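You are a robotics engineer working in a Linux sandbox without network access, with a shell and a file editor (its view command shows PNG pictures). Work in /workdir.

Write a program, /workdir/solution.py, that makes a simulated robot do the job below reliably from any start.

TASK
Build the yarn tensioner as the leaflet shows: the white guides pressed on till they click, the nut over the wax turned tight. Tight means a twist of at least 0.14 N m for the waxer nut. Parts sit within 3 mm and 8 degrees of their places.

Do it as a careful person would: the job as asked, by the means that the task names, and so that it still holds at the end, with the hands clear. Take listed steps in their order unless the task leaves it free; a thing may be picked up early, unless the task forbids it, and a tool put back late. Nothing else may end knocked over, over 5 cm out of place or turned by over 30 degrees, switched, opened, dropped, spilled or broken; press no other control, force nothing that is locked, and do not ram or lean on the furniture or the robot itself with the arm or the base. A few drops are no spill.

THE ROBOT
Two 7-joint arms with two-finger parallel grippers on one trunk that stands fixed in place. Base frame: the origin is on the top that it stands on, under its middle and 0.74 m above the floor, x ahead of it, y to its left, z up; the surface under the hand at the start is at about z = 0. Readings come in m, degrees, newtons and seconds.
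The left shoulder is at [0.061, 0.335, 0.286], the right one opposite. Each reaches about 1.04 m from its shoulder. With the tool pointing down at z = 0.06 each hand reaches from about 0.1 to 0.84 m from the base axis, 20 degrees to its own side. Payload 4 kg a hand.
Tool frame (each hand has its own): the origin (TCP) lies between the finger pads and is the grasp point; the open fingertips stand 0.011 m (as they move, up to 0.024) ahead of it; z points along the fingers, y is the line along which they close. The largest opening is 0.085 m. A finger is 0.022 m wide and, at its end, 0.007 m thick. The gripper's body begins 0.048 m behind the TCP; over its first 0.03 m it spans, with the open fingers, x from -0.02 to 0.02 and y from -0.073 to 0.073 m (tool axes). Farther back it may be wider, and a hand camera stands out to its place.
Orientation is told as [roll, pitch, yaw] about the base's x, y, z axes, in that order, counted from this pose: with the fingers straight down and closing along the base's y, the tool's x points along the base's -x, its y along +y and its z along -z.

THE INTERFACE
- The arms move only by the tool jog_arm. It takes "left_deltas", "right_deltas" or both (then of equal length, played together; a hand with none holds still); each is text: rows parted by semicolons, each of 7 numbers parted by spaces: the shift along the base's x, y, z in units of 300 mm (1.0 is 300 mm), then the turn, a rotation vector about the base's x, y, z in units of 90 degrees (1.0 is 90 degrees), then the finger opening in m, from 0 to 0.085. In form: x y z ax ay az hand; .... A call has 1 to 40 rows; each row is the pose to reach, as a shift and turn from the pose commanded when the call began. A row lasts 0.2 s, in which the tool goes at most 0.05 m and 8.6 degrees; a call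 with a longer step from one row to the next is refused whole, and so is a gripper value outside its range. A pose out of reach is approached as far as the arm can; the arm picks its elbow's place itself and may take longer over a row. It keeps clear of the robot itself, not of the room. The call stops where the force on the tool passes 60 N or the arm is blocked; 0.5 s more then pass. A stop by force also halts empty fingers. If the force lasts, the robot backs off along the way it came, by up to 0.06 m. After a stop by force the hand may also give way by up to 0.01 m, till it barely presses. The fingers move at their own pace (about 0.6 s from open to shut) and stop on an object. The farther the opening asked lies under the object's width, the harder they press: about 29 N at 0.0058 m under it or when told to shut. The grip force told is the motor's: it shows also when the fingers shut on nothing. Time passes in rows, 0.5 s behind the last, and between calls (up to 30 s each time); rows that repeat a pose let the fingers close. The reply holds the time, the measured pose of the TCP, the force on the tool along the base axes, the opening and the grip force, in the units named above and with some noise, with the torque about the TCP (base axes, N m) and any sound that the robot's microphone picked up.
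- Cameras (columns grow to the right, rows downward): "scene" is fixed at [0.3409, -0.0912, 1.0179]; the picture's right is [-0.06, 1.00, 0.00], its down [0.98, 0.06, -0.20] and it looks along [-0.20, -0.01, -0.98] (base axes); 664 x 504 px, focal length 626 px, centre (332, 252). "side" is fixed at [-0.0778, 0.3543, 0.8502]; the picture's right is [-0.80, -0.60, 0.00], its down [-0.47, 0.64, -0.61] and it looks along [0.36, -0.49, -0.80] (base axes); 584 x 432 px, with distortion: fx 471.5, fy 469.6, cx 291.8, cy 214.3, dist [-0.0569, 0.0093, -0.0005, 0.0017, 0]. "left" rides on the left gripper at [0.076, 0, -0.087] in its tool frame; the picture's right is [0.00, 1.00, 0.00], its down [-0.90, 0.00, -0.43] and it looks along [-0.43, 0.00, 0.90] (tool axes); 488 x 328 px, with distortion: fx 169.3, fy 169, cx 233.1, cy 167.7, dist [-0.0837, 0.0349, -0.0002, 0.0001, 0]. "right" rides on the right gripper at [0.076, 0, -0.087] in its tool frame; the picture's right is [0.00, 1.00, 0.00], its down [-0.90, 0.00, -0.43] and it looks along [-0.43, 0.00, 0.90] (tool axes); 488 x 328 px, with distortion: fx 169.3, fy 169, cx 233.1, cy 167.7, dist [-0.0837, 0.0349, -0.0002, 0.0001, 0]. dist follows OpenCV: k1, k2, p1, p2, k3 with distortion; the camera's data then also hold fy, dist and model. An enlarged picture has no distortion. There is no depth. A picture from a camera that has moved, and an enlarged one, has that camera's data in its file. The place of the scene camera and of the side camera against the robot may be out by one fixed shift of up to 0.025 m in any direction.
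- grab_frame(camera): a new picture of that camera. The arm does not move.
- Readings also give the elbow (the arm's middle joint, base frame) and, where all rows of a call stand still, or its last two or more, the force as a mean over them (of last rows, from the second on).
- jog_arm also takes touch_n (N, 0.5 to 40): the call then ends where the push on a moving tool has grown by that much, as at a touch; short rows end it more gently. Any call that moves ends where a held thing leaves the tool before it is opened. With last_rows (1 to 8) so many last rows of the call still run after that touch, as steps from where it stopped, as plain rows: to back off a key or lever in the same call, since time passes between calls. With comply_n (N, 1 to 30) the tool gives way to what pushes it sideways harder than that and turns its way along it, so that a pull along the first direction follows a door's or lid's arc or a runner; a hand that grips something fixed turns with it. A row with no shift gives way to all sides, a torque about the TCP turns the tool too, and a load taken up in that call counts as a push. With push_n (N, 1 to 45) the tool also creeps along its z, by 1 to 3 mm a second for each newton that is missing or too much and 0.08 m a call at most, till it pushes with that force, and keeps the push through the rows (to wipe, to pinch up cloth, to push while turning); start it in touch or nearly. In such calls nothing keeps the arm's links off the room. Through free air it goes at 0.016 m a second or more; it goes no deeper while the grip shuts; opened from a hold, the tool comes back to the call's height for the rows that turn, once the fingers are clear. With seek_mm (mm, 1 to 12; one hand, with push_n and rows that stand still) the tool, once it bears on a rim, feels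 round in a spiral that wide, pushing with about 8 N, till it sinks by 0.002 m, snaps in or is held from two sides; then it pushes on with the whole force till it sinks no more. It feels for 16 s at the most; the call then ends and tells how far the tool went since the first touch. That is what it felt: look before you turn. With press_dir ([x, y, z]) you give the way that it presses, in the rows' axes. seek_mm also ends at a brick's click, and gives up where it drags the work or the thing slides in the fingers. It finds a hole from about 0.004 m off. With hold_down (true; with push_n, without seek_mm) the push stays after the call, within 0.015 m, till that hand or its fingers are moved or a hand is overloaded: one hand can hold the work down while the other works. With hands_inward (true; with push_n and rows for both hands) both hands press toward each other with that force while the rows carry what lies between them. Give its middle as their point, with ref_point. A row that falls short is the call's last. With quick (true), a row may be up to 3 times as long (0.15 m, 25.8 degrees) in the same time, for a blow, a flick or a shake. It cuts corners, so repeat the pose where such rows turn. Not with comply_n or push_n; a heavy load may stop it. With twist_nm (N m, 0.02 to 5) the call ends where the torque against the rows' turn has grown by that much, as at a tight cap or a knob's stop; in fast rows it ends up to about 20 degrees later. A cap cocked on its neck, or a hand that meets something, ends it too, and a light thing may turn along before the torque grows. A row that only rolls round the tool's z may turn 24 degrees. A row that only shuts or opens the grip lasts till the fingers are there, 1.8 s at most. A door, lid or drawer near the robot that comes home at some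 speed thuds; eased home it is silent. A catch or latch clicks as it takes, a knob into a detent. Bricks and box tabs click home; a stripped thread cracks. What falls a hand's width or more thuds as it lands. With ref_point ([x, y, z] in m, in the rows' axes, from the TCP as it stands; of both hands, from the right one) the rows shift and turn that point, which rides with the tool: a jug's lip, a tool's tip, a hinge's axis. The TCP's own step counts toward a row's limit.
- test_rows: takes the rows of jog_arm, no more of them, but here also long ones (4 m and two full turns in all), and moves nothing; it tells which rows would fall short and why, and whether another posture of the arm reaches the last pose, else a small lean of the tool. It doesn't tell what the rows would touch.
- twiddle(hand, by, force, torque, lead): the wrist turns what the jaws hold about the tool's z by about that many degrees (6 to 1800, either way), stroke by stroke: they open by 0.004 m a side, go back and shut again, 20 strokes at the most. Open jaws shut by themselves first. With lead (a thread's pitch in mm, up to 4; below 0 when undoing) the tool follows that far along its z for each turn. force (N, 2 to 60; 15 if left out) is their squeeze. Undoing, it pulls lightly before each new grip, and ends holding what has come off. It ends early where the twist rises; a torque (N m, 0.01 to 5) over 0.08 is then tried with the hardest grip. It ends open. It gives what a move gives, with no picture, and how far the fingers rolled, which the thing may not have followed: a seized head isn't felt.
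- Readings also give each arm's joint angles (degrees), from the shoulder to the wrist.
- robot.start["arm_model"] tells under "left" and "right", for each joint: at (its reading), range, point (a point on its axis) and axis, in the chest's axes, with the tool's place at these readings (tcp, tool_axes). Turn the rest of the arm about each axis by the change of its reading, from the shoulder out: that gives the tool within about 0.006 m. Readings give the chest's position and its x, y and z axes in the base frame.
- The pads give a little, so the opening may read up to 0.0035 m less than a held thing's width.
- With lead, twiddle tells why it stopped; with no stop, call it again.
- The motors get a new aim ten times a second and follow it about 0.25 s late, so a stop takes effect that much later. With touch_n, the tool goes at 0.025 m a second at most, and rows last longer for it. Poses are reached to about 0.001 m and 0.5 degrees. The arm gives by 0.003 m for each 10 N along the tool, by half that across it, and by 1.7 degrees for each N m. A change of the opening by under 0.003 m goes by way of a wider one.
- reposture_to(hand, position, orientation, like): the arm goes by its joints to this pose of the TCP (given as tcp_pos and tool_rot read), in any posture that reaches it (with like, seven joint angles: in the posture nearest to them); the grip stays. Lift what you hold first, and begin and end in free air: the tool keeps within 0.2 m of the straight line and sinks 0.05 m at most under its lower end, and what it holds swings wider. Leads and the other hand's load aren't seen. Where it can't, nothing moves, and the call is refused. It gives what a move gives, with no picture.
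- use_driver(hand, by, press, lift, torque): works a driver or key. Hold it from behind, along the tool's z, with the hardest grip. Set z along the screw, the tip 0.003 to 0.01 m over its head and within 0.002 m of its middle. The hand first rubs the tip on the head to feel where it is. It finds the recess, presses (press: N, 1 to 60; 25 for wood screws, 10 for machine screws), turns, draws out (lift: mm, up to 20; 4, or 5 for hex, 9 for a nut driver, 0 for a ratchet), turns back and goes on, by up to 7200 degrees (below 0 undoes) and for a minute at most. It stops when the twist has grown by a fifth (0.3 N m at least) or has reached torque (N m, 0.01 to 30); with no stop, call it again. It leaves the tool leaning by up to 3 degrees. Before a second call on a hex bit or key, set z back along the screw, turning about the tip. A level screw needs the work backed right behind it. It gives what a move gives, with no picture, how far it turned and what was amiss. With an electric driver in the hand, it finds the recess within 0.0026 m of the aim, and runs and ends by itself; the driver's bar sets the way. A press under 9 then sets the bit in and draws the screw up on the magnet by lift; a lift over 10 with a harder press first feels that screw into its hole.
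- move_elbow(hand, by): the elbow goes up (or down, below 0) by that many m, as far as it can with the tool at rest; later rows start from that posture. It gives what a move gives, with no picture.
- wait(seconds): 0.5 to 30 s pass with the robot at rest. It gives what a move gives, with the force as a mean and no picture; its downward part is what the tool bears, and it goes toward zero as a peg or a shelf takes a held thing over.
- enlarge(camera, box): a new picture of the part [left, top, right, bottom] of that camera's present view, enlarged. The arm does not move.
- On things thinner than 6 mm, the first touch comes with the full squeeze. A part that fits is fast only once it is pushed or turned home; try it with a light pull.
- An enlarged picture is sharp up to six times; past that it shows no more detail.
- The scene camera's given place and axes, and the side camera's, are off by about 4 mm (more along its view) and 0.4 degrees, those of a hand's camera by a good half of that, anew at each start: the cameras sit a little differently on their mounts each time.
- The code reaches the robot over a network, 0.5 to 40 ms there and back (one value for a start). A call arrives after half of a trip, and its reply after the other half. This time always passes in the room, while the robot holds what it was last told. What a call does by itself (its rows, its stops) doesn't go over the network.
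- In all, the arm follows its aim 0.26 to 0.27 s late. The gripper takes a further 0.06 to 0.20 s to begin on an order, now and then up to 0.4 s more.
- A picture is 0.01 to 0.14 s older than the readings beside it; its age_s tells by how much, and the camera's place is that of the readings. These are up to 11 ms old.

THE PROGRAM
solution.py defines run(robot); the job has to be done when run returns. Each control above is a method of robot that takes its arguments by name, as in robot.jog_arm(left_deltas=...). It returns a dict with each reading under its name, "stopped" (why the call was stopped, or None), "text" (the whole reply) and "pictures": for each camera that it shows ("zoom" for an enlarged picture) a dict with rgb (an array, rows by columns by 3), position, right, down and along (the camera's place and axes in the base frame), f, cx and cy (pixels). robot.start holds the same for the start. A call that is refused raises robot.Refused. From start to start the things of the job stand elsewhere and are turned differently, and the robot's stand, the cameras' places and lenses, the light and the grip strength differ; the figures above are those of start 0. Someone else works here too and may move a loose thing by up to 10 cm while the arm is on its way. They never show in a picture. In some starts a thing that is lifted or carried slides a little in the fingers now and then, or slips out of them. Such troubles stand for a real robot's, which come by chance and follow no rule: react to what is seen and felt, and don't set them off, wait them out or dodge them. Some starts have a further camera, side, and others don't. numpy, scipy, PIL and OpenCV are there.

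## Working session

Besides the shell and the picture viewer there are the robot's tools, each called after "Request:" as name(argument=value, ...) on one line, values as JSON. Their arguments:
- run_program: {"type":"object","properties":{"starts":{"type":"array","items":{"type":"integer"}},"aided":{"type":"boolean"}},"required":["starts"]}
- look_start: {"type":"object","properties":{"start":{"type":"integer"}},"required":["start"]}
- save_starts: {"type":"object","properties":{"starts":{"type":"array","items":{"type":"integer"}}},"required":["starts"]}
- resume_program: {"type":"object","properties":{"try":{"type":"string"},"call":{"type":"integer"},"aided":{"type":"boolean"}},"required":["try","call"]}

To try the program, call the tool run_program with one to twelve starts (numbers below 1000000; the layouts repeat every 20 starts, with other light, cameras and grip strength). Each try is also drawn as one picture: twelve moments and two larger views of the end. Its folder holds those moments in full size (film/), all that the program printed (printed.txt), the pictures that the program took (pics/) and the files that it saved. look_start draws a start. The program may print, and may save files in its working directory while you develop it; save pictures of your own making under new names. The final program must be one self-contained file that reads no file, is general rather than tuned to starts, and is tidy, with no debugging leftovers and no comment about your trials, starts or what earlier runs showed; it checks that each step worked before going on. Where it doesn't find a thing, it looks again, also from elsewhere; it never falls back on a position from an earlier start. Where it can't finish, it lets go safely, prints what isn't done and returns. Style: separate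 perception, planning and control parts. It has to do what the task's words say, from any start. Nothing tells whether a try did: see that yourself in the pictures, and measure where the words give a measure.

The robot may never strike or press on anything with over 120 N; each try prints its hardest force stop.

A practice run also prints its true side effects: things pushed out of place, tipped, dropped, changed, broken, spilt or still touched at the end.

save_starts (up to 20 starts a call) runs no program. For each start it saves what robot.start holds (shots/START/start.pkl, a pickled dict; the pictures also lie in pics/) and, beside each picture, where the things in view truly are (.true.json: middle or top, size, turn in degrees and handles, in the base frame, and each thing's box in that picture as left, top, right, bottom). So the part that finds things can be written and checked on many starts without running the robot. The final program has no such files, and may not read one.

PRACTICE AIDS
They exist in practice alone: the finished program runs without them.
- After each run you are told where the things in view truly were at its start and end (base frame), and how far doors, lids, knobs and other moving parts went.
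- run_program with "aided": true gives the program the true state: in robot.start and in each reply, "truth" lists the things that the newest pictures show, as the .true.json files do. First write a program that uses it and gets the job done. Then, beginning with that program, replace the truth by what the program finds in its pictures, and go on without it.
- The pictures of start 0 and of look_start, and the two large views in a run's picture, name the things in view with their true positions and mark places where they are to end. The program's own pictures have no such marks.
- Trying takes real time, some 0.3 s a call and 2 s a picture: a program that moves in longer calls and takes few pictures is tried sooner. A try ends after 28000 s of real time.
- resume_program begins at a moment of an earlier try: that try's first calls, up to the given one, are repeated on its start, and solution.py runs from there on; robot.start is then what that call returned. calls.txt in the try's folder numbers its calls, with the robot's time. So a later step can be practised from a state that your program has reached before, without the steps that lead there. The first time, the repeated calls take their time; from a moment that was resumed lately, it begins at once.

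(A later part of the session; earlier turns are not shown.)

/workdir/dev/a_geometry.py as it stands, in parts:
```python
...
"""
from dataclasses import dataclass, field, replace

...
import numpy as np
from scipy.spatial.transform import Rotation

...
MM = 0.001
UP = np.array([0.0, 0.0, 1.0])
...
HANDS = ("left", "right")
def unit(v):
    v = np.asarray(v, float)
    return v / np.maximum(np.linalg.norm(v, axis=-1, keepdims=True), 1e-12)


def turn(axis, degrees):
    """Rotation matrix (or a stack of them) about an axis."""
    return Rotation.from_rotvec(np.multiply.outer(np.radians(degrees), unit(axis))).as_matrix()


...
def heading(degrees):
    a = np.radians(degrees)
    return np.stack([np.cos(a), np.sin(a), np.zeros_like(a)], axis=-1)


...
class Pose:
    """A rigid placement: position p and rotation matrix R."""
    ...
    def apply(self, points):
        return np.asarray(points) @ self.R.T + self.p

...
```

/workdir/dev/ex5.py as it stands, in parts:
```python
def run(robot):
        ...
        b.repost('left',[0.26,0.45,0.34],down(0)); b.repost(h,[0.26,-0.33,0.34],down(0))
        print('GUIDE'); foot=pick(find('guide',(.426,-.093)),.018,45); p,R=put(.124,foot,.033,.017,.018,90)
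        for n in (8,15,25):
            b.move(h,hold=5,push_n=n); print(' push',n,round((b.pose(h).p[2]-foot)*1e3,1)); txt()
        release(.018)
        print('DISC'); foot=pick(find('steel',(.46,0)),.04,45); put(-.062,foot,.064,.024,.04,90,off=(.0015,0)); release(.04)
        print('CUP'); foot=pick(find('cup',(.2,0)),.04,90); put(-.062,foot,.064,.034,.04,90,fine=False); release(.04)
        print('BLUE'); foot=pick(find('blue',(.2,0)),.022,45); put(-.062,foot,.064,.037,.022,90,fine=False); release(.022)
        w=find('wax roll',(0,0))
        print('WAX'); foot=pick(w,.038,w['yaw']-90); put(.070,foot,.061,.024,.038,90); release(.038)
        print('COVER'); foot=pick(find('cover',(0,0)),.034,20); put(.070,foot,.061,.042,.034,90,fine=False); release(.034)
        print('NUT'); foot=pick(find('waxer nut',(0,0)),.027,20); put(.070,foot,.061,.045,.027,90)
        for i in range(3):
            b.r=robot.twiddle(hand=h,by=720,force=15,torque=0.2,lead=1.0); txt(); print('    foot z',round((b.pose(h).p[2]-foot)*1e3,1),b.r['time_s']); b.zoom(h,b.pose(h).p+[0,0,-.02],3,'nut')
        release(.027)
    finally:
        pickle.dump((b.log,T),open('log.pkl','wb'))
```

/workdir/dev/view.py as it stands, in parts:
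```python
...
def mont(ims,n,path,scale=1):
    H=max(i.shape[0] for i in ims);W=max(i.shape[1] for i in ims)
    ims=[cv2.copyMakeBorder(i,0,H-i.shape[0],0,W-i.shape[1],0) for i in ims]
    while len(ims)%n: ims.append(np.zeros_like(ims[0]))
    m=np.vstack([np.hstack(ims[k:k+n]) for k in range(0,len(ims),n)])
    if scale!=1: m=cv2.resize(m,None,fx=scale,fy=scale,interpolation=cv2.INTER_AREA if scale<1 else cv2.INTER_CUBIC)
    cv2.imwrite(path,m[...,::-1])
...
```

```bash
cd /workdir; cat runs/008*/log.txt
```

```text
8 [0.3152, -0.2039, 0.0686] [0.58, 3.63, 2.78] ['heard: snap'] ['stopped', 'text', 'time_s', 'chest position', 'chest axes', 'heard', 'truth', 'pictures']
14 [0.3152, -0.2035, 0.0686] [-1.28, 4.2, 12.57] [] ['stopped', 'text', 'time_s', 'chest position', 'chest axes', 'truth', 'pictures']
17 [0.3152, -0.2035, 0.0685] [-2.12, 4.44, 16.62] [] ['stopped', 'text', 'time_s', 'chest position', 'chest axes', 'truth', 'pictures']
20 [0.3151, -0.2033, 0.0675] [-1.95, 3.66, 17.95] [] ['stopped', 'text', 'time_s', 'chest position', 'chest axes', 'truth', 'pictures']
25 [0.3151, -0.2037, 0.0637] [-2.27, 2.08, 20.49] [] ['stopped', 'text', 'time_s', 'chest position', 'chest axes', 'truth', 'pictures']
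hold [0, 0, 0] 3 48.7 [ 0.  -0.1 -0.4] [-0.1, 0.5, -90.2] [-1.7, 14.1, -32.0, 128.7, 10.9, 39.6, 51.8]
hold [0, 0, 0] 3 49.9 [ 0.  -0.1 -0.4] [0.0, 0.5, -90.2] [-1.7, 14.1, -32.0, 128.7, 10.9, 39.6, 51.8]
hold [0, 0, 0] 3 51.1 [ 0.  -0.1 -0.4] [0.0, 0.5, -90.2] [-1.7, 14.1, -32.0, 128.7, 10.9, 39.6, 51.8]
step [0.3, 0, 0] 1 51.8 [ 0.7 -0.2  0.9] [0.0, 0.5, -90.2] [-1.9, 14.0, -32.0, 128.4, 10.8, 39.9, 52.1]
step [0.3, 0, 0] 1 52.6 [ 0.3 -0.2  0.8] [0.0, 0.5, -90.2] [-1.9, 14.1, -32.0, 128.4, 10.9, 39.9, 52.0]
step [0.3, 0, 0] 1 53.3 [-0.  -0.2  0.8] [0.0, 0.5, -90.2] [-1.9, 14.1, -32.0, 128.4, 10.9, 39.9, 52.0]
step [0.3, 0, 0] 1 54.1 [ 0.8 -0.3  0.7] [-0.1, 0.5, -90.2] [-1.9, 14.2, -32.0, 128.3, 10.9, 39.9, 52.1]
step [0.3, 0, 0] 1 54.9 [0.4 0.6 0.8] [-0.1, 0.5, -90.2] [-1.7, 14.3, -32.0, 128.2, 11.0, 39.9, 51.8]
step [0.3, 0, 0] 1 55.6 [ 1.3 -0.5  0.6] [0.0, 0.5, -90.2] [-1.9, 14.3, -31.9, 128.2, 11.0, 39.9, 52.1]
step [-0.3, 0, 0] 1 56.4 [ 0.5 -0.3  0.6] [0.0, 0.5, -90.2] [-1.8, 14.2, -32.0, 128.3, 10.9, 39.9, 52.0]
step [-0.3, 0, 0] 1 57.1 [ 0.9 -0.4  0.6] [0.0, 0.5, -90.2] [-1.9, 14.2, -32.0, 128.3, 10.9, 39.9, 52.1]
step [-0.3, 0, 0] 1 57.9 [ 1.1 -0.4  0.6] [0.0, 0.5, -90.2] [-1.9, 14.2, -32.0, 128.3, 10.9, 39.9, 52.0]
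step [-0.3, 0, 0] 1 58.7 [ 1.5 -0.4  0.6] [0.0, 0.5, -90.2] [-1.9, 14.2, -32.0, 128.3, 10.9, 39.9, 52.0]
step [-0.3, 0, 0] 1 59.4 [ 1.8 -0.4  0.6] [0.0, 0.5, -90.2] [-1.9, 14.2, -32.0, 128.3, 10.9, 39.9, 52.0]
step [-0.3, 0, 0] 1 60.2 [0.9 0.7 0.5] [0.0, 0.5, -90.2] [-1.6, 14.2, -32.0, 128.4, 10.9, 39.8, 51.8]
step [0, 0.3, 0] 1 61.0 [1.  0.4 0.5] [0.0, 0.5, -90.2] [-1.6, 14.2, -32.0, 128.4, 10.9, 39.8, 51.8]
step [0, 0.3, 0] 1 61.7 [1.  0.1 0.5] [0.0, 0.5, -90.2] [-1.6, 14.2, -32.0, 128.4, 10.9, 39.8, 51.8]
step [0, 0.3, 0] 1 62.5 [1.1 1.1 1.7] [0.0, 0.5, -90.2] [-1.5, 14.1, -32.1, 128.2, 10.8, 40.1, 51.7]
step [0, 0.3, 0] 1 63.2 [ 1.  -0.4  0.4] [-0.1, 0.5, -90.2] [-1.6, 14.2, -32.0, 128.4, 10.9, 39.8, 51.8]
step [0, 0.3, 0] 1 64.0 [1.2 0.5 0.5] [0.0, 0.5, -90.2] [-1.4, 14.2, -32.0, 128.3, 11.0, 39.9, 51.5]
step [0, 0.3, 0] 1 64.8 [1.1 1.  0.4] [0.0, 0.5, -90.2] [-1.2, 14.3, -32.0, 128.2, 11.1, 39.9, 51.3]
step [0, -0.3, 0] 1 65.5 [1.2 0.4 0.1] [-0.1, 0.5, -90.2] [-1.4, 14.3, -32.0, 128.3, 11.0, 39.8, 51.5]
step [0, -0.3, 0] 1 66.3 [1.3 0.7 0.2] [0.0, 0.5, -90.2] [-1.4, 14.2, -32.0, 128.3, 11.0, 39.8, 51.5]
step [0, -0.3, 0] 1 67.1 [ 1.2 -0.1  0.4] [-0.1, 0.5, -90.2] [-1.6, 14.2, -32.0, 128.4, 11.0, 39.8, 51.7]
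step [0, -0.3, 0] 1 67.8 [1.1 0.3 1.4] [0.0, 0.5, -90.2] [-1.7, 14.0, -32.1, 128.3, 10.8, 40.0, 51.9]
step [0, -0.3, 0] 1 68.6 [ 1.  -0.4  1.1] [-0.1, 0.5, -90.2] [-1.9, 14.0, -32.0, 128.4, 10.8, 40.0, 52.1]
step [0, -0.3, 0] 1 69.3 [ 0.9 -0.1  0.2] [-0.1, 0.5, -90.2] [-1.8, 14.1, -32.0, 128.5, 10.9, 39.8, 51.9]
step [0, 0, -1] 1 70.1 [ 0.9 -0.2  0.2] [-0.1, 0.5, -90.2] [-1.7, 14.3, -31.9, 128.6, 11.1, 39.5, 51.8]
step [0, 0, -1] 1 70.9 [ 0.9 -0.2  1.3] [0.0, 0.5, -90.2] [-1.7, 14.3, -31.9, 128.6, 11.1, 39.5, 51.8]
step [0, 0, -1] 1 71.7 [ 0.7 -0.1  1.2] [-0.1, 0.5, -90.2] [-1.6, 14.4, -31.8, 128.7, 11.2, 39.3, 51.6]
step [0, 0, -1] 1 72.4 [ 0.9 -0.2  0.8] [-0.1, 0.5, -90.2] [-1.5, 14.6, -31.7, 128.8, 11.4, 39.1, 51.5]
step [0, 0, -1] 1 73.2 [ 1.  -0.4  0. ] [-0.1, 0.5, -90.2] [-1.3, 14.9, -31.6, 129.0, 11.7, 38.7, 51.2]
step [0, 0, -1] 1 74.0 [ 1.  -0.2  1. ] [0.0, 0.5, -90.2] [-1.3, 14.9, -31.6, 129.0, 11.7, 38.6, 51.2]
step [0, 0, 1] 1 74.7 [ 1.  -0.2  0. ] [0.0, 0.5, -90.2] [-1.3, 14.9, -31.6, 129.0, 11.7, 38.6, 51.2]
step [0, 0, 1] 1 75.5 [ 0.9 -0.3  0.1] [0.0, 0.5, -90.2] [-1.4, 14.7, -31.7, 128.9, 11.5, 38.8, 51.3]
step [0, 0, 1] 1 76.2 [ 1.7 -0.4  1.3] [0.0, 0.5, -90.3] [-1.6, 14.4, -31.8, 128.6, 11.2, 39.3, 51.7]
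step [0, 0, 1] 1 77.0 [ 1.6 -0.5  0.1] [0.0, 0.5, -90.2] [-1.6, 14.5, -31.8, 128.6, 11.2, 39.3, 51.7]
step [0, 0, 1] 1 77.8 [ 1.3 -0.2  1.3] [0.0, 0.5, -90.2] [-1.8, 14.1, -31.9, 128.5, 10.9, 39.8, 52.0]
step [0, 0, 1] 1 78.5 [ 1.3 -0.1  0.1] [0.0, 0.5, -90.2] [-1.8, 14.2, -31.9, 128.5, 10.9, 39.7, 52.0]
down [0, 0, -20] 10 81.1 [1.6 0.4 1. ] [-0.1, 0.5, -90.2] [0.4, 17.1, -30.3, 130.1, 13.9, 35.7, 48.9]
hold [0, 0, 0] 2 82.0 [1.7 0.3 1.2] [0.0, 0.5, -90.2] [0.3, 17.0, -30.3, 130.1, 13.9, 35.7, 48.9]
down [0, 0, -20] 10 84.6 [ 2.  -1.1  0.3] [-0.1, 0.5, -90.2] [2.6, 20.1, -27.9, 131.8, 17.2, 31.2, 45.9]
hold [0, 0, 0] 2 85.6 [ 2.2 -0.9  0.6] [0.0, 0.5, -90.2] [2.6, 20.1, -28.0, 131.8, 17.2, 31.2, 45.9]
down [0, 0, -20] 10 88.2 [1.3 0.5 1.1] [-0.1, 0.5, -90.2] [5.6, 23.0, -25.1, 133.3, 20.4, 26.9, 42.6]
hold [0, 0, 0] 2 89.1 [1.3 0.6 1. ] [0.0, 0.5, -90.2] [5.6, 23.0, -25.0, 133.3, 20.4, 26.8, 42.5]
down [0, 0, -20] 10 91.7 [ 0.7 -0.1  1. ] [-0.1, 0.5, -90.2] [8.7, 26.1, -21.4, 134.8, 23.7, 22.3, 39.6]
hold [0, 0, 0] 2 92.6 [ 0.9 -0.1  1.1] [0.0, 0.5, -90.2] [8.7, 26.1, -21.4, 134.8, 23.7, 22.3, 39.6]
up [0, 0, 20] 10 95.2 [1.5 0.  0.5] [0.0, 0.5, -90.3] [5.6, 23.1, -25.0, 133.5, 20.6, 26.6, 42.4]
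up [0, 0, 20] 10 97.8 [ 1.4  0.2 -0.3] [0.0, 0.5, -90.2] [2.8, 20.2, -28.0, 132.0, 17.4, 31.0, 45.5]
up [0, 0, 20] 10 100.3 [1.5 0.6 0.4] [0.0, 0.5, -90.2] [0.3, 17.1, -30.4, 130.2, 14.0, 35.5, 48.7]
up [0, 0, 20] 10 102.9 [0.9 0.7 1.1] [0.0, 0.5, -90.3] [-1.8, 14.1, -32.1, 128.4, 10.9, 39.9, 51.8]
downtouch [0, 0, -10] 5 104.4 [1.1 0.4 0.7] [-0.1, 0.5, -90.3] [-0.8, 15.6, -31.3, 129.3, 12.4, 37.7, 50.3]
downtouch [0, 0, -10] 5 106.0 [1.5 0.6 0.9] [-0.1, 0.5, -90.2] [0.3, 17.1, -30.4, 130.1, 13.9, 35.7, 48.9]
downtouch [0, 0, -10] 5 107.6 [1.6 0.  0.9] [-0.1, 0.5, -90.2] [1.4, 18.5, -29.3, 131.0, 15.5, 33.5, 47.4]
downtouch [0, 0, -10] 5 109.1 [0.8 0.6 1. ] [-0.1, 0.5, -90.2] [2.8, 20.0, -28.1, 131.9, 17.1, 31.3, 45.6]
downtouch [0, 0, -10] 5 110.7 [ 1.   0.1 -0.1] [-0.1, 0.5, -90.2] [4.2, 21.7, -26.6, 132.7, 19.0, 28.9, 43.9]
downtouch [0, 0, -10] 5 112.3 [1.6 0.6 0.7] [-0.1, 0.5, -90.2] [5.5, 23.2, -25.1, 133.3, 20.6, 26.8, 42.5]
downtouch [0, 0, -10] 5 113.8 [1.4 0.2 0.7] [-0.1, 0.5, -90.2] [7.1, 24.6, -23.4, 134.0, 22.2, 24.6, 40.9]
downtouch [0, 0, -10] 5 115.4 [ 1.   0.1 -0.1] [-0.1, 0.5, -90.2] [8.8, 26.3, -21.3, 134.8, 23.9, 22.1, 39.3]
up [0, 0, 40] 2 116.4 [0.2 0.9 1.1] [0.1, 0.5, -90.2] [2.7, 19.9, -28.4, 132.1, 17.4, 31.1, 45.2]
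up [0, 0, 40] 2 117.3 [1.  0.8 0.7] [0.1, 0.5, -90.3] [-2.1, 14.1, -32.5, 128.4, 11.1, 39.8, 51.5]
x20 [20, 0, 0] 1 118.1 [ 0.9  1.3 -0.2] [-0.2, 0.5, -90.3] [-2.2, 16.5, -31.6, 125.5, 12.3, 40.9, 52.1]
hold [0, 0, 0] 1 118.9 [ 0.6  1.3 -0.1] [0.0, 0.5, -90.2] [-2.1, 16.4, -31.6, 125.6, 12.3, 40.8, 52.0]
x20 [-20, 0, 0] 1 119.6 [ 0.5  0.3 -0.3] [0.1, 0.5, -90.2] [-2.0, 14.2, -32.4, 128.6, 11.3, 39.6, 51.5]
hold [0, 0, 0] 1 120.4 [ 0.8  0.3 -0.3] [0.0, 0.5, -90.2] [-2.1, 14.3, -32.4, 128.5, 11.2, 39.7, 51.6]
x20 [20, 0, 0] 1 121.1 [0.8 0.1 0.8] [-0.2, 0.5, -90.2] [-2.5, 16.3, -31.6, 125.4, 12.1, 41.1, 52.5]
hold [0, 0, 0] 1 121.9 [1.  0.3 1.2] [0.0, 0.5, -90.2] [-2.4, 16.2, -31.6, 125.5, 12.1, 41.0, 52.4]
x20 [-20, 0, 0] 1 122.7 [0.9 0.2 0.6] [0.1, 0.5, -90.3] [-2.1, 14.1, -32.4, 128.5, 11.1, 39.8, 51.6]
hold [0, 0, 0] 1 123.4 [0.5 0.5 0.1] [-0.1, 0.5, -90.2] [-2.0, 14.2, -32.4, 128.5, 11.1, 39.8, 51.6]
x20 [20, 0, 0] 1 124.2 [ 0.4 -0.3  0.2] [-0.2, 0.5, -90.2] [-2.5, 16.3, -31.6, 125.6, 12.1, 40.9, 52.5]
hold [0, 0, 0] 1 125.0 [ 0.2 -0.4  0.4] [0.0, 0.5, -90.2] [-2.4, 16.2, -31.5, 125.7, 12.1, 40.9, 52.4]
x20 [-20, 0, 0] 1 125.7 [ 1.4 -0.2  1.6] [0.0, 0.5, -90.3] [-2.2, 14.0, -32.4, 128.4, 11.0, 40.0, 51.9]
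hold [0, 0, 0] 1 126.5 [ 1.3 -0.4  1.5] [0.0, 0.5, -90.2] [-2.3, 14.0, -32.4, 128.3, 10.9, 40.0, 52.0]
```

```bash
cd /workdir; cat > tmp/v1.py <<'E'
exec(open('/workdir/dev/view.py').read())
L,T=pickle.load(open('runs/004_start4/log.pkl','rb'))
print([(i,l['tag']) for i,l in enumerate(L)])
ims=[l['pic']['rgb'] for l in L if l['tag'].startswith('hand') or l['tag'] in('bedlow','guide side','wax side','guide held')]
mont(ims[:9],3,'tmp/a.png')
E
python tmp/v1.py
```

```text
[(0, 'hand top'), (1, 'hand side'), (2, 'hand top'), (3, 'hand side'), (4, 'guide hover'), (5, 'guide grip'), (6, 'guide held'), (7, 'guide top'), (8, 'guide side'), (9, 'guide under'), (10, 'nut hover'), (11, 'nut grip'), (12, 'nut held'), (13, 'nut top'), (14, 'nut side'), (15, 'nut under'), (16, 'disc hover'), (17, 'disc grip'), (18, 'disc held'), (19, 'disc top'), (20, 'disc side'), (21, 'disc under'), (22, 'cup hover'), (23, 'cup grip'), (24, 'cup held'), (25, 'cup top'), (26, 'cup side'), (27, 'cup under'), (28, 'wax hover'), (29, 'wax grip'), (30, 'wax held'), (31, 'wax top'), (32, 'wax side'), (33, 'wax under'), (34, 'cover hover'), (35, 'cover grip'), (36, 'cover held'), (37, 'cover top'), (38, 'cover side'), (39, 'cover under'), (40, 'blue hover'), (41, 'blue grip'), (42, 'blue held'), (43, 'blue top'), (44, 'blue side'), (45, 'blue under'), (46, 'bed'), (47, 'bedlow'), (48, 'bed'), (49, 'bedlow'), (50, 'bed'), (51, 'bedlow'), (52, 'bed'), (53, 'bedlow'), (54, 'bed'), (55, 'bedlow')]
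```

View /workdir/tmp/a.png

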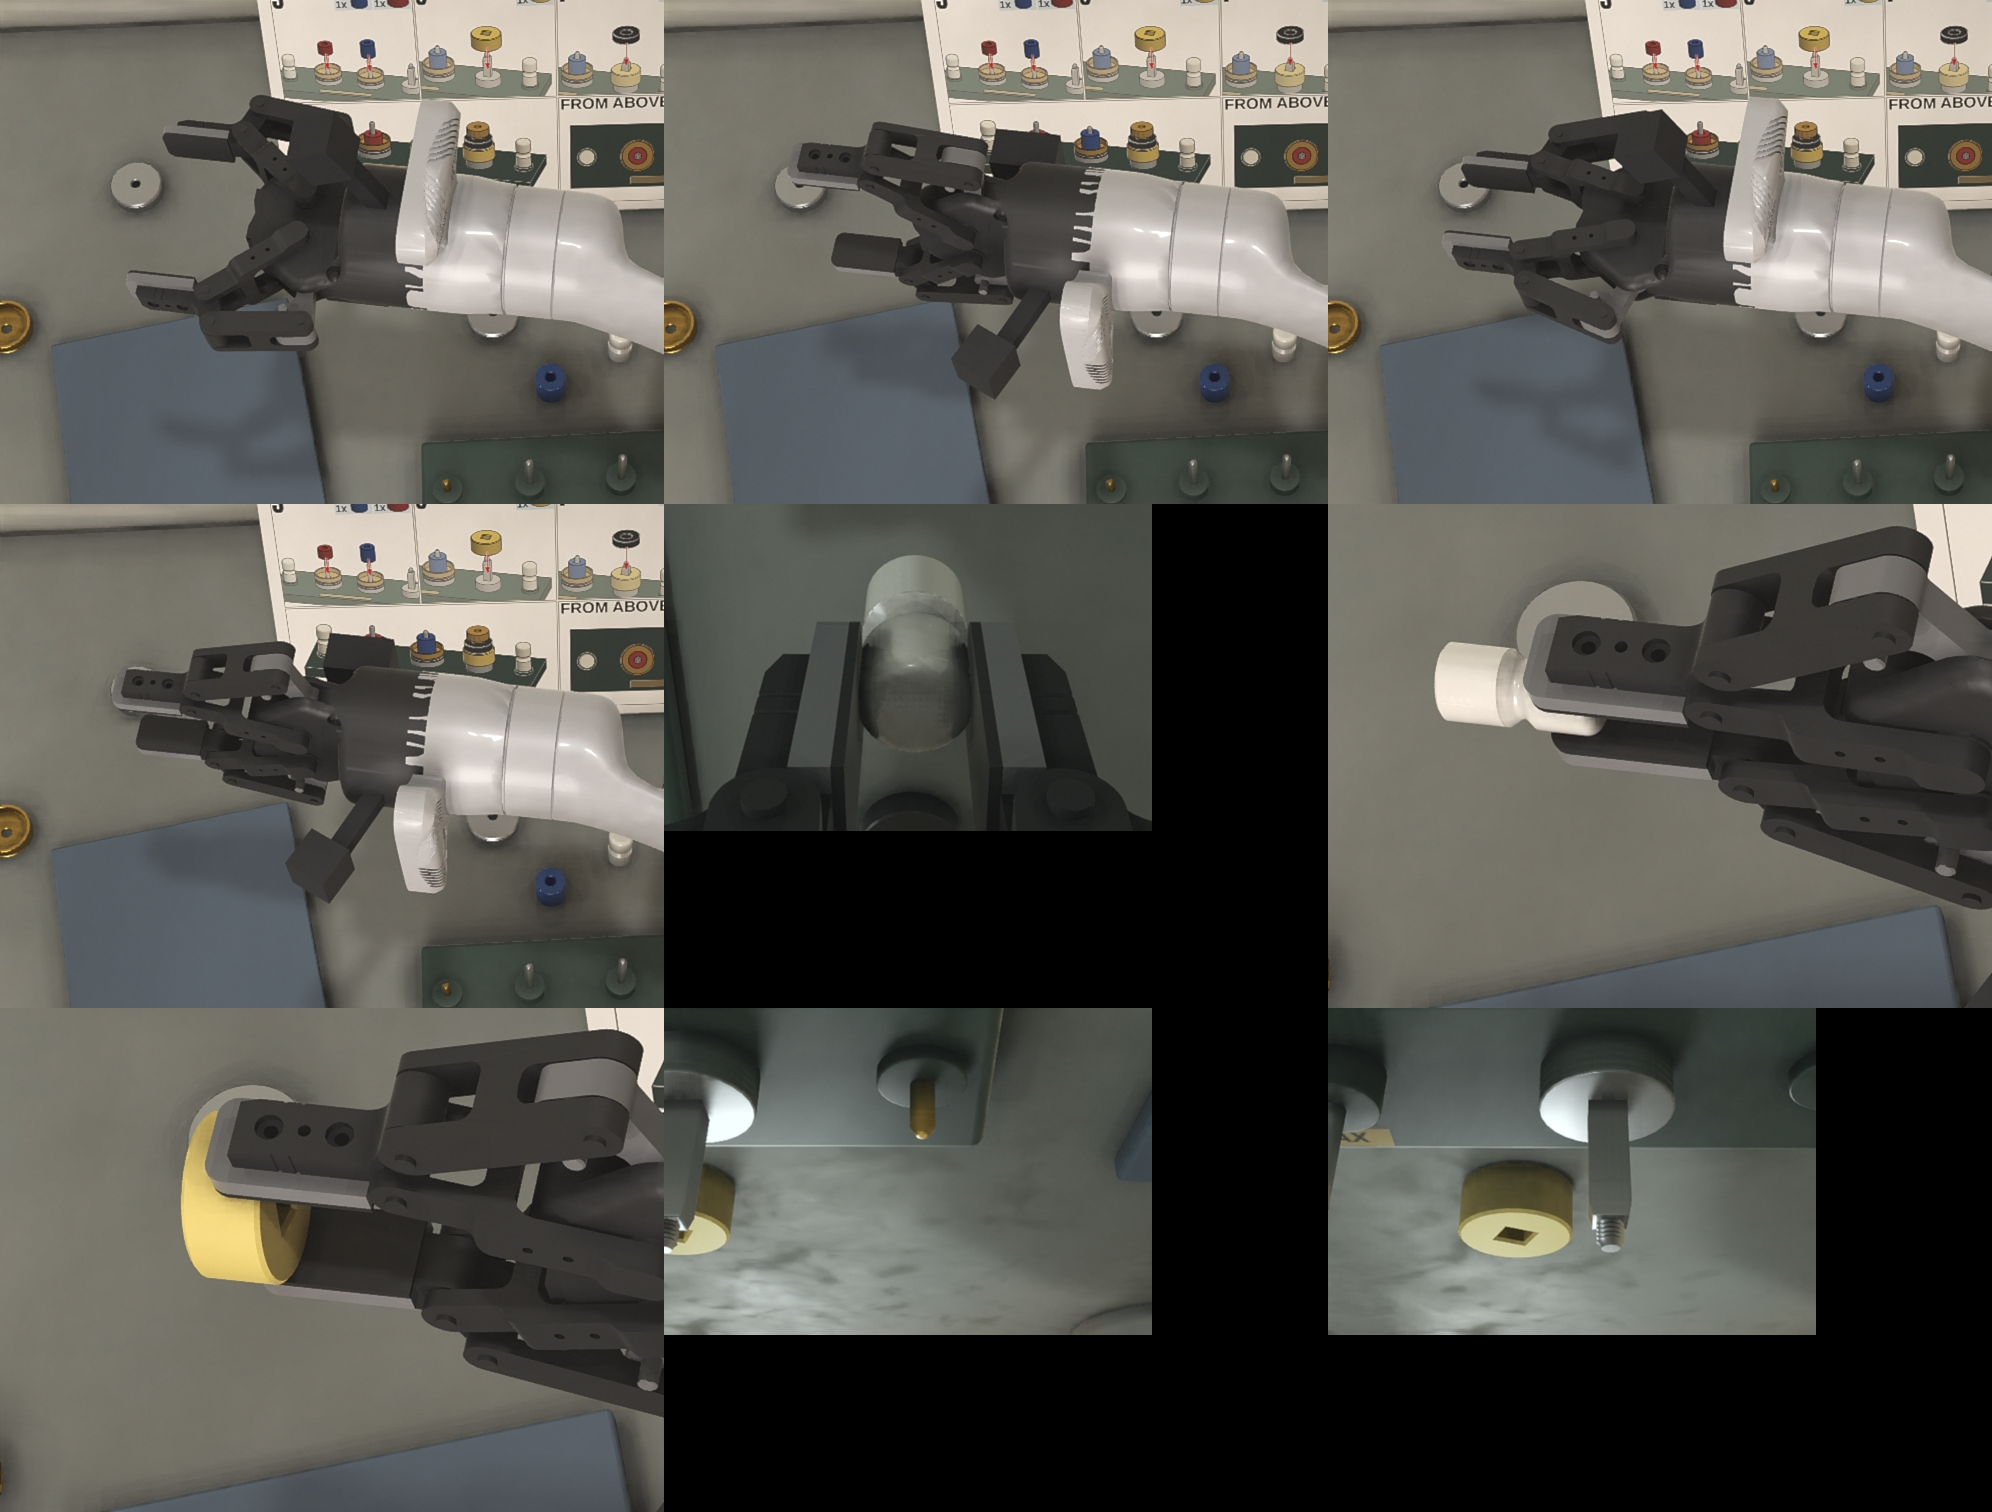

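```bash
cd /workdir; cat > dev/b_shapes.py <<'E'


class Block:
    """A box along its frame's axes, given by its x, y and z ranges in mm."""

    def __init__(self, x, y, z):
        self.low, self.high = np.sort(np.array([x, y, z], float) * MM).T
        self.middle, self.half = (self.low + self.high) / 2, (self.high - self.low) / 2

    def distance(self, points):
        out = np.abs(points - self.middle) - self.half
        return np.linalg.norm(np.maximum(out, 0), axis=-1) + np.minimum(out.max(axis=-1), 0)

    def hides(self, points, eye, grown=-0.1 * MM):
        """Whether the box, grown a little, stands between each point and the eye."""
        ray = eye - points + 1e-12
        a, b = (self.low - grown - points) / ray, (self.high + grown - points) / ray
        enter, leave = np.minimum(a, b).max(axis=-1), np.maximum(a, b).min(axis=-1)
        return (enter < leave) & (leave > 0) & (enter < 1) & (self.half.min() + grown > 0)

    def edges(self, eye, spacing):
        """Points on the box's edges, their directions and the length that each stands for."""
        for along in np.flatnonzero(self.half > 0):
            count = int(np.ceil(2 * self.half[along] / spacing))
            steps = (np.arange(count) + 0.5) / count * 2 - 1
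            signs = [[0] if i == along or self.half[i] == 0 else [-1, 1] for i in range(3)]
            for corner in product(*signs):
                points = self.middle + self.half * (corner + np.outer(steps, np.eye(3)[along]))
                yield points, np.tile(np.eye(3)[along], (count, 1)), 2 * self.half[along] / count

    def skin(self, spacing):
        """Points that cover the box's surface."""
        lines = [np.linspace(a, b, int(np.ceil((b - a) / spacing)) + 1)
                 for a, b in zip(self.low, self.high)]
        points = np.stack(np.meshgrid(*lines), axis=-1).reshape(-1, 3)
        return points[self.distance(points) > -1e-9]


class Lathe:
    """A turned solid about an upright axis at x, from its (radius, height) outline in mm.

    The outline runs from the bottom's middle outward, up, and back in. Its corners show as lines
    in a picture, except for the plain ones, which show only against the background."""
    CELL = 0.2 * MM

    def __init__(self, outline, x=0.0, plain=()):
        self.outline, self.at = np.array(outline, float) * MM, np.array([x * MM, 0.0, 0.0])
        self.plain = plain
        self.radius = self.outline[:, 0].max()
        self.bottom, self.top = self.outline[:, 1].min(), self.outline[:, 1].max()
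        cells = np.round((self.outline - [0, self.bottom]) / self.CELL).astype(np.int32)
        self.section = cv2.fillPoly(np.zeros(cells.max(axis=0)[::-1] + 2, np.uint8), [cells], 1)
        self.section = cv2.erode(np.pad(self.section, ((1, 1), (0, 0))), np.ones((3, 3), np.uint8))

    def distance(self, points):
        """Distance from the cylinder that just holds the solid."""
        local = points - self.at
        side = np.hypot(local[..., 0], local[..., 1]) - self.radius
        end = np.maximum(local[..., 2] - self.top, self.bottom - local[..., 2])
        return np.hypot(np.maximum(side, 0), np.maximum(end, 0)) + np.minimum(
            np.maximum(side, end), 0)

    def hides(self, points, eye):
        """Whether the solid stands between each point and the eye."""
        middle = self.at + UP * (self.bottom + self.top) / 2
        size = np.hypot(self.radius, (self.top - self.bottom) / 2)
        ray, hidden = unit(eye - points), np.zeros(len(points), bool)
        nearest = np.sum((middle - points) * ray, axis=1)
        near = np.linalg.norm(points + ray * nearest[:, None] - middle, axis=1) < size
        steps = np.maximum(nearest[near, None] + np.arange(-size, size, 0.7 * MM), 0)
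        x, y, z = np.moveaxis(points[near, None] - self.at + steps[..., None] * ray[near, None],
                              -1, 0)
        rows = np.clip((z - self.bottom) / self.CELL + 1.5, 0, self.section.shape[0] - 1)
        columns = np.minimum(np.hypot(x, y) / self.CELL + 0.5, self.section.shape[1] - 1)
        hidden[near] = self.section[rows.astype(int), columns.astype(int)].any(axis=1)
        return hidden

    def edges(self, eye, spacing):
        """Points on the creases and on the silhouette, as for a block."""
        eye = eye - self.at
        off, bearing = max(np.hypot(*eye[:2]), 1e-6), np.degrees(np.arctan2(eye[1], eye[0]))
        runs = np.roll(self.outline, -1, axis=0) - self.outline
        normals = unit(runs[:, ::-1] * [1, -1])
        for i, (radius, z) in enumerate(self.outline):
            if radius == 0:
                continue
            count = 4 * int(np.ceil(np.pi * radius / spacing / 2))
            angles = (np.arange(count) + 0.5) * 360 / count
            facing = [n[0] * (off * np.cos(np.radians(angles)) - radius) + n[1] * (eye[2] - z) > 0
                      for n in (normals[i - 1], normals[i])]
            angles = bearing + angles[facing[0] ^ facing[1] if i in self.plain
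                                      else facing[0] | facing[1]]
            yield (self.at + radius * heading(angles) + z * UP, heading(angles + 90),
                   2 * np.pi * radius / count)
            grazing = normals[i, 0] * radius + normals[i, 1] * (z - eye[2])
            if abs(grazing) < normals[i, 0] * off:
                count = int(np.ceil(np.linalg.norm(runs[i]) / spacing))
                r, h = (self.outline[i] + np.outer(np.arange(count) + 0.5, runs[i] / count)).T
                for side in (-1, 1):
                    out = heading(bearing + side * np.degrees(
                        np.arccos(grazing / (normals[i, 0] * off))))
                    yield (self.at + np.outer(r, out) + np.outer(h, UP),
                           np.tile(unit(runs[i, 0] * out + runs[i, 1] * UP), (count, 1)),
                           np.linalg.norm(runs[i]) / count)


class Shape:
    """A rigid thing made of solids; spacing (mm) is how closely its edges are sampled."""

    def __init__(self, *solids, spacing):
        self.solids, self.spacing = solids, spacing * MM

    def distance(self, points):
        return np.min([solid.distance(points) for solid in self.solids], axis=0)

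    def hides(self, points, eye):
        return np.any([solid.hides(points, eye) for solid in self.solids], axis=0)

    def edges(self, eye):
        """The edge points seen from the eye, their directions and their lengths as seen."""
        pieces = [piece for solid in self.solids for piece in solid.edges(eye, self.spacing)]
        points, directions = (np.concatenate([piece[i] for piece in pieces]) for i in (0, 1))
        lengths = np.concatenate([np.full(len(piece[0]), piece[2]) for piece in pieces])
        lengths *= np.linalg.norm(np.cross(directions, unit(eye - points)), axis=1)
        seen = ~self.hides(points, eye)
        return points[seen], directions[seen], lengths[seen]
E
cat > dev/b_parts.py <<'E'


def ring(radius, height, bore, mouth, chamfer):
    """The outline of a ring that is alike at both ends, about its middle."""
    h, lead = height / 2, mouth - bore
    half = [(bore, h - lead), (mouth, h), (radius - chamfer, h), (radius, h - chamfer)]
    return [(r, -z) for r, z in half] + half[::-1]


def post(x, boss, tip):
    return (Lathe([(0, PLATE), (11, PLATE), (11, boss), (0, boss)], x),
            Lathe([(0, boss), (3, boss), (3, tip - 3), (1.2, tip), (0, tip)], x, plain=(1, 2)))


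PLATE = 14.0
CUP = [(3.6, -4.2), (4.4, -5), (19.2, -5), (20, -4.2), (20, 4.4), (19.4, 5), (18.3, 5), (17.7, 4.4), (17.7, -2.5), (4.4, -2.5), (3.6, -3.3)]
SHAPES = dict(
    cup=Shape(Lathe(CUP), spacing=1.5),
    disc=Shape(Lathe([(r, -z) for r, z in CUP[::-1]]), spacing=1.5),
    red=Shape(Lathe(ring(11, 15, 3.65, 4.5, 0.7)), spacing=1.0),
    blue=Shape(Lathe(ring(11, 23, 3.65, 4.5, 0.7)), spacing=1.0),
    cover=Shape(Lathe(ring(17, 10, 6.8, 7.7, 0.8)), spacing=1.5),
    wax=Shape(Lathe([(0, -9), (18.1, -9), (19, -8.1), (19, 8.1), (18.1, 9), (0, 9)]), spacing=1.5),
    nut=Shape(Lathe([(3.4, -6.5), (4.4, -7.5), (8, -7.5), (8, -3), (13.3, -3), (13.3, 7.5), (4.4, 7.5), (3.4, 6.5)]), spacing=1.0),
    guide=Shape(Lathe([(3.4, -5), (3.4, -18), (8.5, -18), (9, -17.5), (9, -3), (7.3, -1.5), (6.7, 0.5), (7.3, 2.5), (9, 4), (9, 14), (8, 16.3), (5, 18), (0, 18), (0, -5)], plain=(3, 4, 5, 6, 7, 8, 9, 10, 11)), spacing=1.0))
BED = Shape(Block((-140, 140), (-40, 40), (0, PLATE)),
            *post(-122, 20, 35), *post(122, 20, 35), *post(-62, 27.5, 64), *post(4, 27.5, 64),
            Lathe([(0, PLATE), (16, PLATE), (16, 27), (0, 27)], 67),
            Block((62.5, 71.5), (-4.5, 4.5), (27, 53)),
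            Lathe([(0, 53), (3, 53), (3, 61), (2, 63), (0, 63)], 67, plain=(1, 2)),
            Block((-72, 6), (-35, -25), (PLATE, PLATE)), spacing=3.0)
BOARD = Shape(Block((-90, 90), (-125, 125), (0, 9)), spacing=6.0)


def fingertip(opening):
    """How far the fingertips stand ahead of the TCP."""
    return np.interp(opening, [0.02, 0.04, 0.06, 0.085], [0.0239, 0.0224, 0.0187, 0.0109])


def finger_blocks(opening):
    """The pads, the fingers and their linkage in the tool frame."""
    gap, tip = opening / 2 / MM, fingertip(opening) / MM
    parts = [(11, gap, gap + 7.5, tip - 38, tip), (8, gap + 7, gap + 15, tip - 40, tip - 4),
             (20, gap, gap + 31, tip - 62, tip - 40), (20, 0, 58 + 0.36 * gap, -95, tip - 62)]
    return [Block((-x, x), (side * inner, side * outer), (back, front))
            for x, inner, outer, back, front in parts for side in (-1, 1)]
E
cat > dev/d_view.py <<'E'


# ======================================================================================
# Perception
# ======================================================================================

def nudged(pose, twist):
    """The pose shifted by twist[:3] and turned about its own origin by twist[3:] (radians)."""
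    return Pose(pose.p + twist[:3], Rotation.from_rotvec(twist[3:]).as_matrix() @ pose.R)


def twist_between(old, new):
    return np.concatenate([new.p - old.p, Rotation.from_matrix(new.R @ old.R.T).as_rotvec()])


def leeway(shift, rotation, R=np.eye(3)):
    """The information matrix of a pose known to so many mm and degrees along the axes R."""
    weights = 1 / np.concatenate([np.multiply(shift, MM * np.ones(3)),
                                  np.radians(rotation) * np.ones(3)]) ** 2
    axes = np.kron(np.eye(2), R)
    return axes @ np.diag(weights) @ axes.T


@dataclass
class Mount:
    """What is known of how a hand camera sits off its given place, in the camera's axes."""
    error: np.ndarray = field(default_factory=lambda: np.zeros(6))
    information: np.ndarray = field(default_factory=lambda: leeway(2.5, 0.3))


class View:
    """One undistorted picture of a hand camera, with the pose of the hand that took it."""

    def __init__(self, picture, mount, tool, opening):
        self.rgb, self.mount, self.tool = picture["rgb"], mount, tool
        self.fingers = finger_blocks(opening)
        self.f, self.centre = picture["f"], np.array([picture["cx"], picture["cy"]]) - 0.5
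        axes = np.column_stack([picture[name] for name in ("right", "down", "along")])
        self.given = Pose(np.array(picture["position"]), Rotation.from_matrix(axes).as_matrix())
        self.tones = cv2.GaussianBlur(np.log(self.rgb.astype(np.float32) + 30), (0, 0), 0.7)

    @property
    def camera(self):
        return self.given @ nudged(Pose(np.zeros(3), np.eye(3)), self.mount.error)

    def project(self, points):
        local = self.camera.local(points)
        return self.centre + self.f * local[..., :2] / np.maximum(local[..., 2:], 1e-6)

    def pixel_size(self, points):
        """The length that a pixel spans at these points."""
        return np.abs(self.camera.local(points)[..., 2]) / self.f

    def sees(self, points, border=2):
        """Whether the points lie in the picture and not behind the fingers."""
        pixels, size = self.project(points), np.array(self.rgb.shape[1::-1]) - 1
        seen = np.all((pixels > border) & (pixels < size - border), axis=-1)
        local, eye = self.tool.local(points[seen]), self.tool.local(self.camera.p)
        seen[seen] = ~np.any([block.hides(local, eye, 1.2 * MM) for block in self.fingers], axis=0)
        return seen

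    def tones_at(self, pixels):
        """Log colours at a two-dimensional array of pixels."""
        return cv2.remap(self.tones, pixels.astype(np.float32), None, cv2.INTER_LINEAR,
                         borderMode=cv2.BORDER_REPLICATE)


class EdgeSearch:
    """The picture edges found across a shape's predicted edges, up to reach to either side."""
    STEP, FAINT, PLAIN = 0.5, 0.004, 0.025

    def __init__(self, view, shape, pose, reach, screens=()):
        camera = view.camera
        points, directions, lengths = shape.edges(pose.local(camera.p))
        points, directions = pose.apply(points), directions @ pose.R.T
        seen = view.sees(points)
        for other, at in screens:
            seen[seen] = ~other.hides(at.local(points[seen]), at.local(camera.p))
        self.points, self.weights = points[seen], lengths[seen] / shape.spacing
        self.share = lengths[seen].sum() / max(lengths.sum(), 1e-9)
        if not seen.any():
            return
        local = camera.local(self.points)
        sheet = np.cross(local, directions[seen] @ camera.R)
        sheet /= np.maximum(np.linalg.norm(sheet[:, :2], axis=1, keepdims=True), 1e-12)
        self.pixel = local[:, 2] / view.f
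        self.by_pose = np.hstack([sheet @ camera.R.T,
                                  np.cross(self.points - pose.p, sheet @ camera.R.T)])
        self.by_mount = -np.hstack([sheet, np.cross(local, sheet)])
        self.pixels, self.across = view.project(self.points), sheet[:, :2]
        self._find_edges(view, reach / self.pixel.min() + 3)

    def _find_edges(self, view, span):
        steps = np.arange(-span, span, self.STEP)
        line = self.pixels[:, None] + steps[:, None] * self.across[:, None]
        along = self.across[:, None, ::-1] * [-1, 1]
        before, on, after = (view.tones_at(line + 1.2 * k * along) for k in (-1, 0, 1))
        slope = np.gradient(before + on + after, axis=1) / (3 * self.STEP)
        slope, skew = (np.sqrt(np.mean(g ** 2, axis=2)) for g in (slope, (after - before) / 2.4))
        left, middle, right = slope[:, :-2], slope[:, 1:-1], slope[:, 2:]
        strength = np.maximum(middle - 1.5 * skew[:, 1:-1] - self.FAINT, 0)
        peak = (middle > left) & (middle >= right)
        self.strength = peak * strength / (strength + self.PLAIN)
        nudge = peak * 0.5 * (left - right) / np.minimum(left - 2 * middle + right, -1e-9)
        self.offsets = (steps[1:-1] + self.STEP * nudge) * self.pixel[:, None]

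    def pull(self, moved, blur):
        """Each point's remaining offset to the edges near it, its support, and its spread."""
        blur = np.hypot(blur, 0.5 * self.pixel)
        gaps = self.offsets - moved[:, None]
        votes = self.strength * np.exp(-0.5 * (gaps / blur[:, None]) ** 2)
        total = votes.sum(axis=1)
        return (votes * gaps).sum(axis=1) / (total + 1e-9), total / (total + 0.15), blur


@dataclass
class Fit:
    """A pose fitted to pictures; score tells how much of the shape's outline they show."""
    pose: Pose
    score: float
    information: np.ndarray
    extent: float


def fit_edges(shape, pose, views, known, blurs=(1.5, 0.7, 0.3), screens=(), calibrate=False):
    """Moves the shape from pose till its edges lie on those of the pictures.

    known is the information matrix of the first pose; blurs (mm) tell how far off an edge is
    looked for in each pass; screens are (shape, pose) pairs that hide things behind them. With
    calibrate, the mounts of the cameras are fitted as well."""
    mounts = list({id(v.mount): v.mount for v in views}.values()) if calibrate else []
    first, errors = pose, [mount.error for mount in mounts]
    prior = block_diag(known, *(mount.information for mount in mounts))
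    for blur in np.array(blurs) * MM:
        searches = [(v, EdgeSearch(v, shape, pose, 3 * blur, screens)) for v in views]
        searches = [(s, np.hstack([s.by_pose, *(s.by_mount * (m is v.mount) for m in mounts)]))
                    for v, s in searches if len(s.points)]
        if not searches:
            return Fit(first, 0.0, known, 0.0)
        drift = np.concatenate([twist_between(first, pose),
                                *(m.error - e for m, e in zip(mounts, errors))])
        step = np.zeros(len(prior))
        for narrowing in np.geomspace(1, 0.6, 8):
            information, gradient, found = prior.copy(), -prior @ (drift + step), 0.0
            for search, slopes in searches:
                gaps, support, spread = search.pull(slopes @ step, blur * narrowing)
                weights = search.weights * support / (2 * spread) ** 2
                information += slopes.T @ (weights[:, None] * slopes)
                gradient += slopes.T @ (weights * gaps)
                found += search.weights @ support
            step += 1.4 * np.linalg.solve(information, gradient)
        pose = nudged(pose, step[:6])
        for i, mount in enumerate(mounts, 1):
            mount.error = mount.error + step[6 * i:6 * i + 6]
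    spread = np.linalg.inv(information)
    for i, mount in enumerate(mounts, 1):
        mount.information = np.linalg.inv(spread[6 * i:6 * i + 6, 6 * i:6 * i + 6])
    return Fit(pose, found / sum(s.weights.sum() for s, _ in searches),
               np.linalg.inv(spread[:6, :6]), sum(s.share for s, _ in searches))
E
sed -i 's/^from dataclasses import dataclass, field, replace/from dataclasses import dataclass, field, replace\nfrom functools import lru_cache\nfrom itertools import product/; s/^from scipy.spatial.transform import Rotation/from scipy.linalg import block_diag\nfrom scipy.spatial.transform import Rotation/' dev/a_geometry.py
cat > dev/lab.py <<'E'
import sys, pickle, time, glob, os
for _f in os.environ.get('PARTS','a_geometry b_shapes b_parts d_view d_find').split():
    if os.path.exists(f'/workdir/dev/{_f}.py'): exec(compile(open(f'/workdir/dev/{_f}.py').read(),_f,'exec'))
np.set_printoptions(precision=2,suppress=True,linewidth=190)
def mont(ims,n,path,scale=1):
    H=max(i.shape[0] for i in ims);W=max(i.shape[1] for i in ims)
    ims=[cv2.copyMakeBorder(i,0,H-i.shape[0],0,W-i.shape[1],0) for i in ims]
    while len(ims)%n: ims.append(np.zeros_like(ims[0]))
    m=np.vstack([np.hstack(ims[k:k+n]) for k in range(0,len(ims),n)])
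    if scale!=1: m=cv2.resize(m,None,fx=scale,fy=scale,interpolation=cv2.INTER_AREA if scale<1 else cv2.INTER_CUBIC)
    cv2.imwrite(path,m[...,::-1])
SETS={int(p.split('start')[1].split('/')[0]):p for p in glob.glob('/workdir/runs/00[56]_start*/log.pkl')}
NAME={'steel':'disc','brass':'cup','red':'red','blue':'blue','wax roll':'wax','wax cover':'cover','porcelain':'guide','waxer nut':'nut','tensioner bed':'bed','tensioner leaflet':'leaflet','waxer parts':'board','disc board':'board'}
def kind_of(n): return next((v for k,v in NAME.items() if n.startswith(k)),n)
def load(s):
    L,T=pickle.load(open(SETS[s] if isinstance(s,int) else s,'rb'))[:2]
    M={h:Mount() for h in HANDS}; V=[]
    for l in L:
        h=l['hand']; v=View(l['pic'],M[h],Pose(*l['pose'][h]),l['w'][h]); v.tag=l['tag']; v.hand=h; v.X=l.get('X'); v.truth=l.get('truth'); V.append(v)
    for t in T: t['kind']=kind_of(t['name'])
    return V,T,M
def bed_truth(T):
    t=[t for t in T if t['kind']=='bed'][0]; return Pose(np.array([*t['centre'][:2],0.]),turn(UP,t['yaw']))
def overlay(v,items,k=2,crop=None,gain=1.0):
    im=cv2.convertScaleAbs(cv2.resize(v.rgb,None,fx=k,fy=k,interpolation=cv2.INTER_CUBIC),alpha=gain)
    for shape,pose in items:
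        P=pose.apply(shape.edges(pose.local(v.camera.p))[0]); P=P[v.sees(P)]
        for u in (v.project(P)+.5)*k-.5: cv2.circle(im,tuple(int(x*16) for x in u),12,(255,0,255),-1,cv2.LINE_AA,4)
    if crop is not None:
        X,r=crop; u=(v.project(X)+.5)*k; r=int(r/v.pixel_size(X)*k)
        im=cv2.getRectSubPix(im,(2*r,2*r),(float(u[0]),float(u[1])))
    return im
FLAT=lambda s=10,a=3: leeway((s,s,.01),(.01,.01,a))
E
cat > tmp/t1.py <<'E'
exec(open('/workdir/dev/lab.py').read())
V,T,M=load(4); B=bed_truth(T)
vs=[v for v in V if v.tag in('bed','bedz','survey')]
t=time.time(); f=fit_edges(BED,B,vs,FLAT(),blurs=(3,1.5,.7,.4),calibrate=True); print(time.time()-t,f.score,twist_between(B,f.pose)*1e3,[m.error*1e3 for m in M.values()])
mont([overlay(v,[(BED,f.pose)],gain=1.6) for v in V if v.tag=='bedz'][:4],2,'tmp/a.png')
E
python tmp/t1.py
```

```text
4.728668928146362 0.48447904459706803 [-0.52  0.38 -0.    0.1  -0.11  3.2 ] [array([ 1.74, -1.04, -3.56, -6.04, -2.25,  1.15]), array([-1.23,  2.9 , -1.92,  2.18, -2.03, -1.54])]
```

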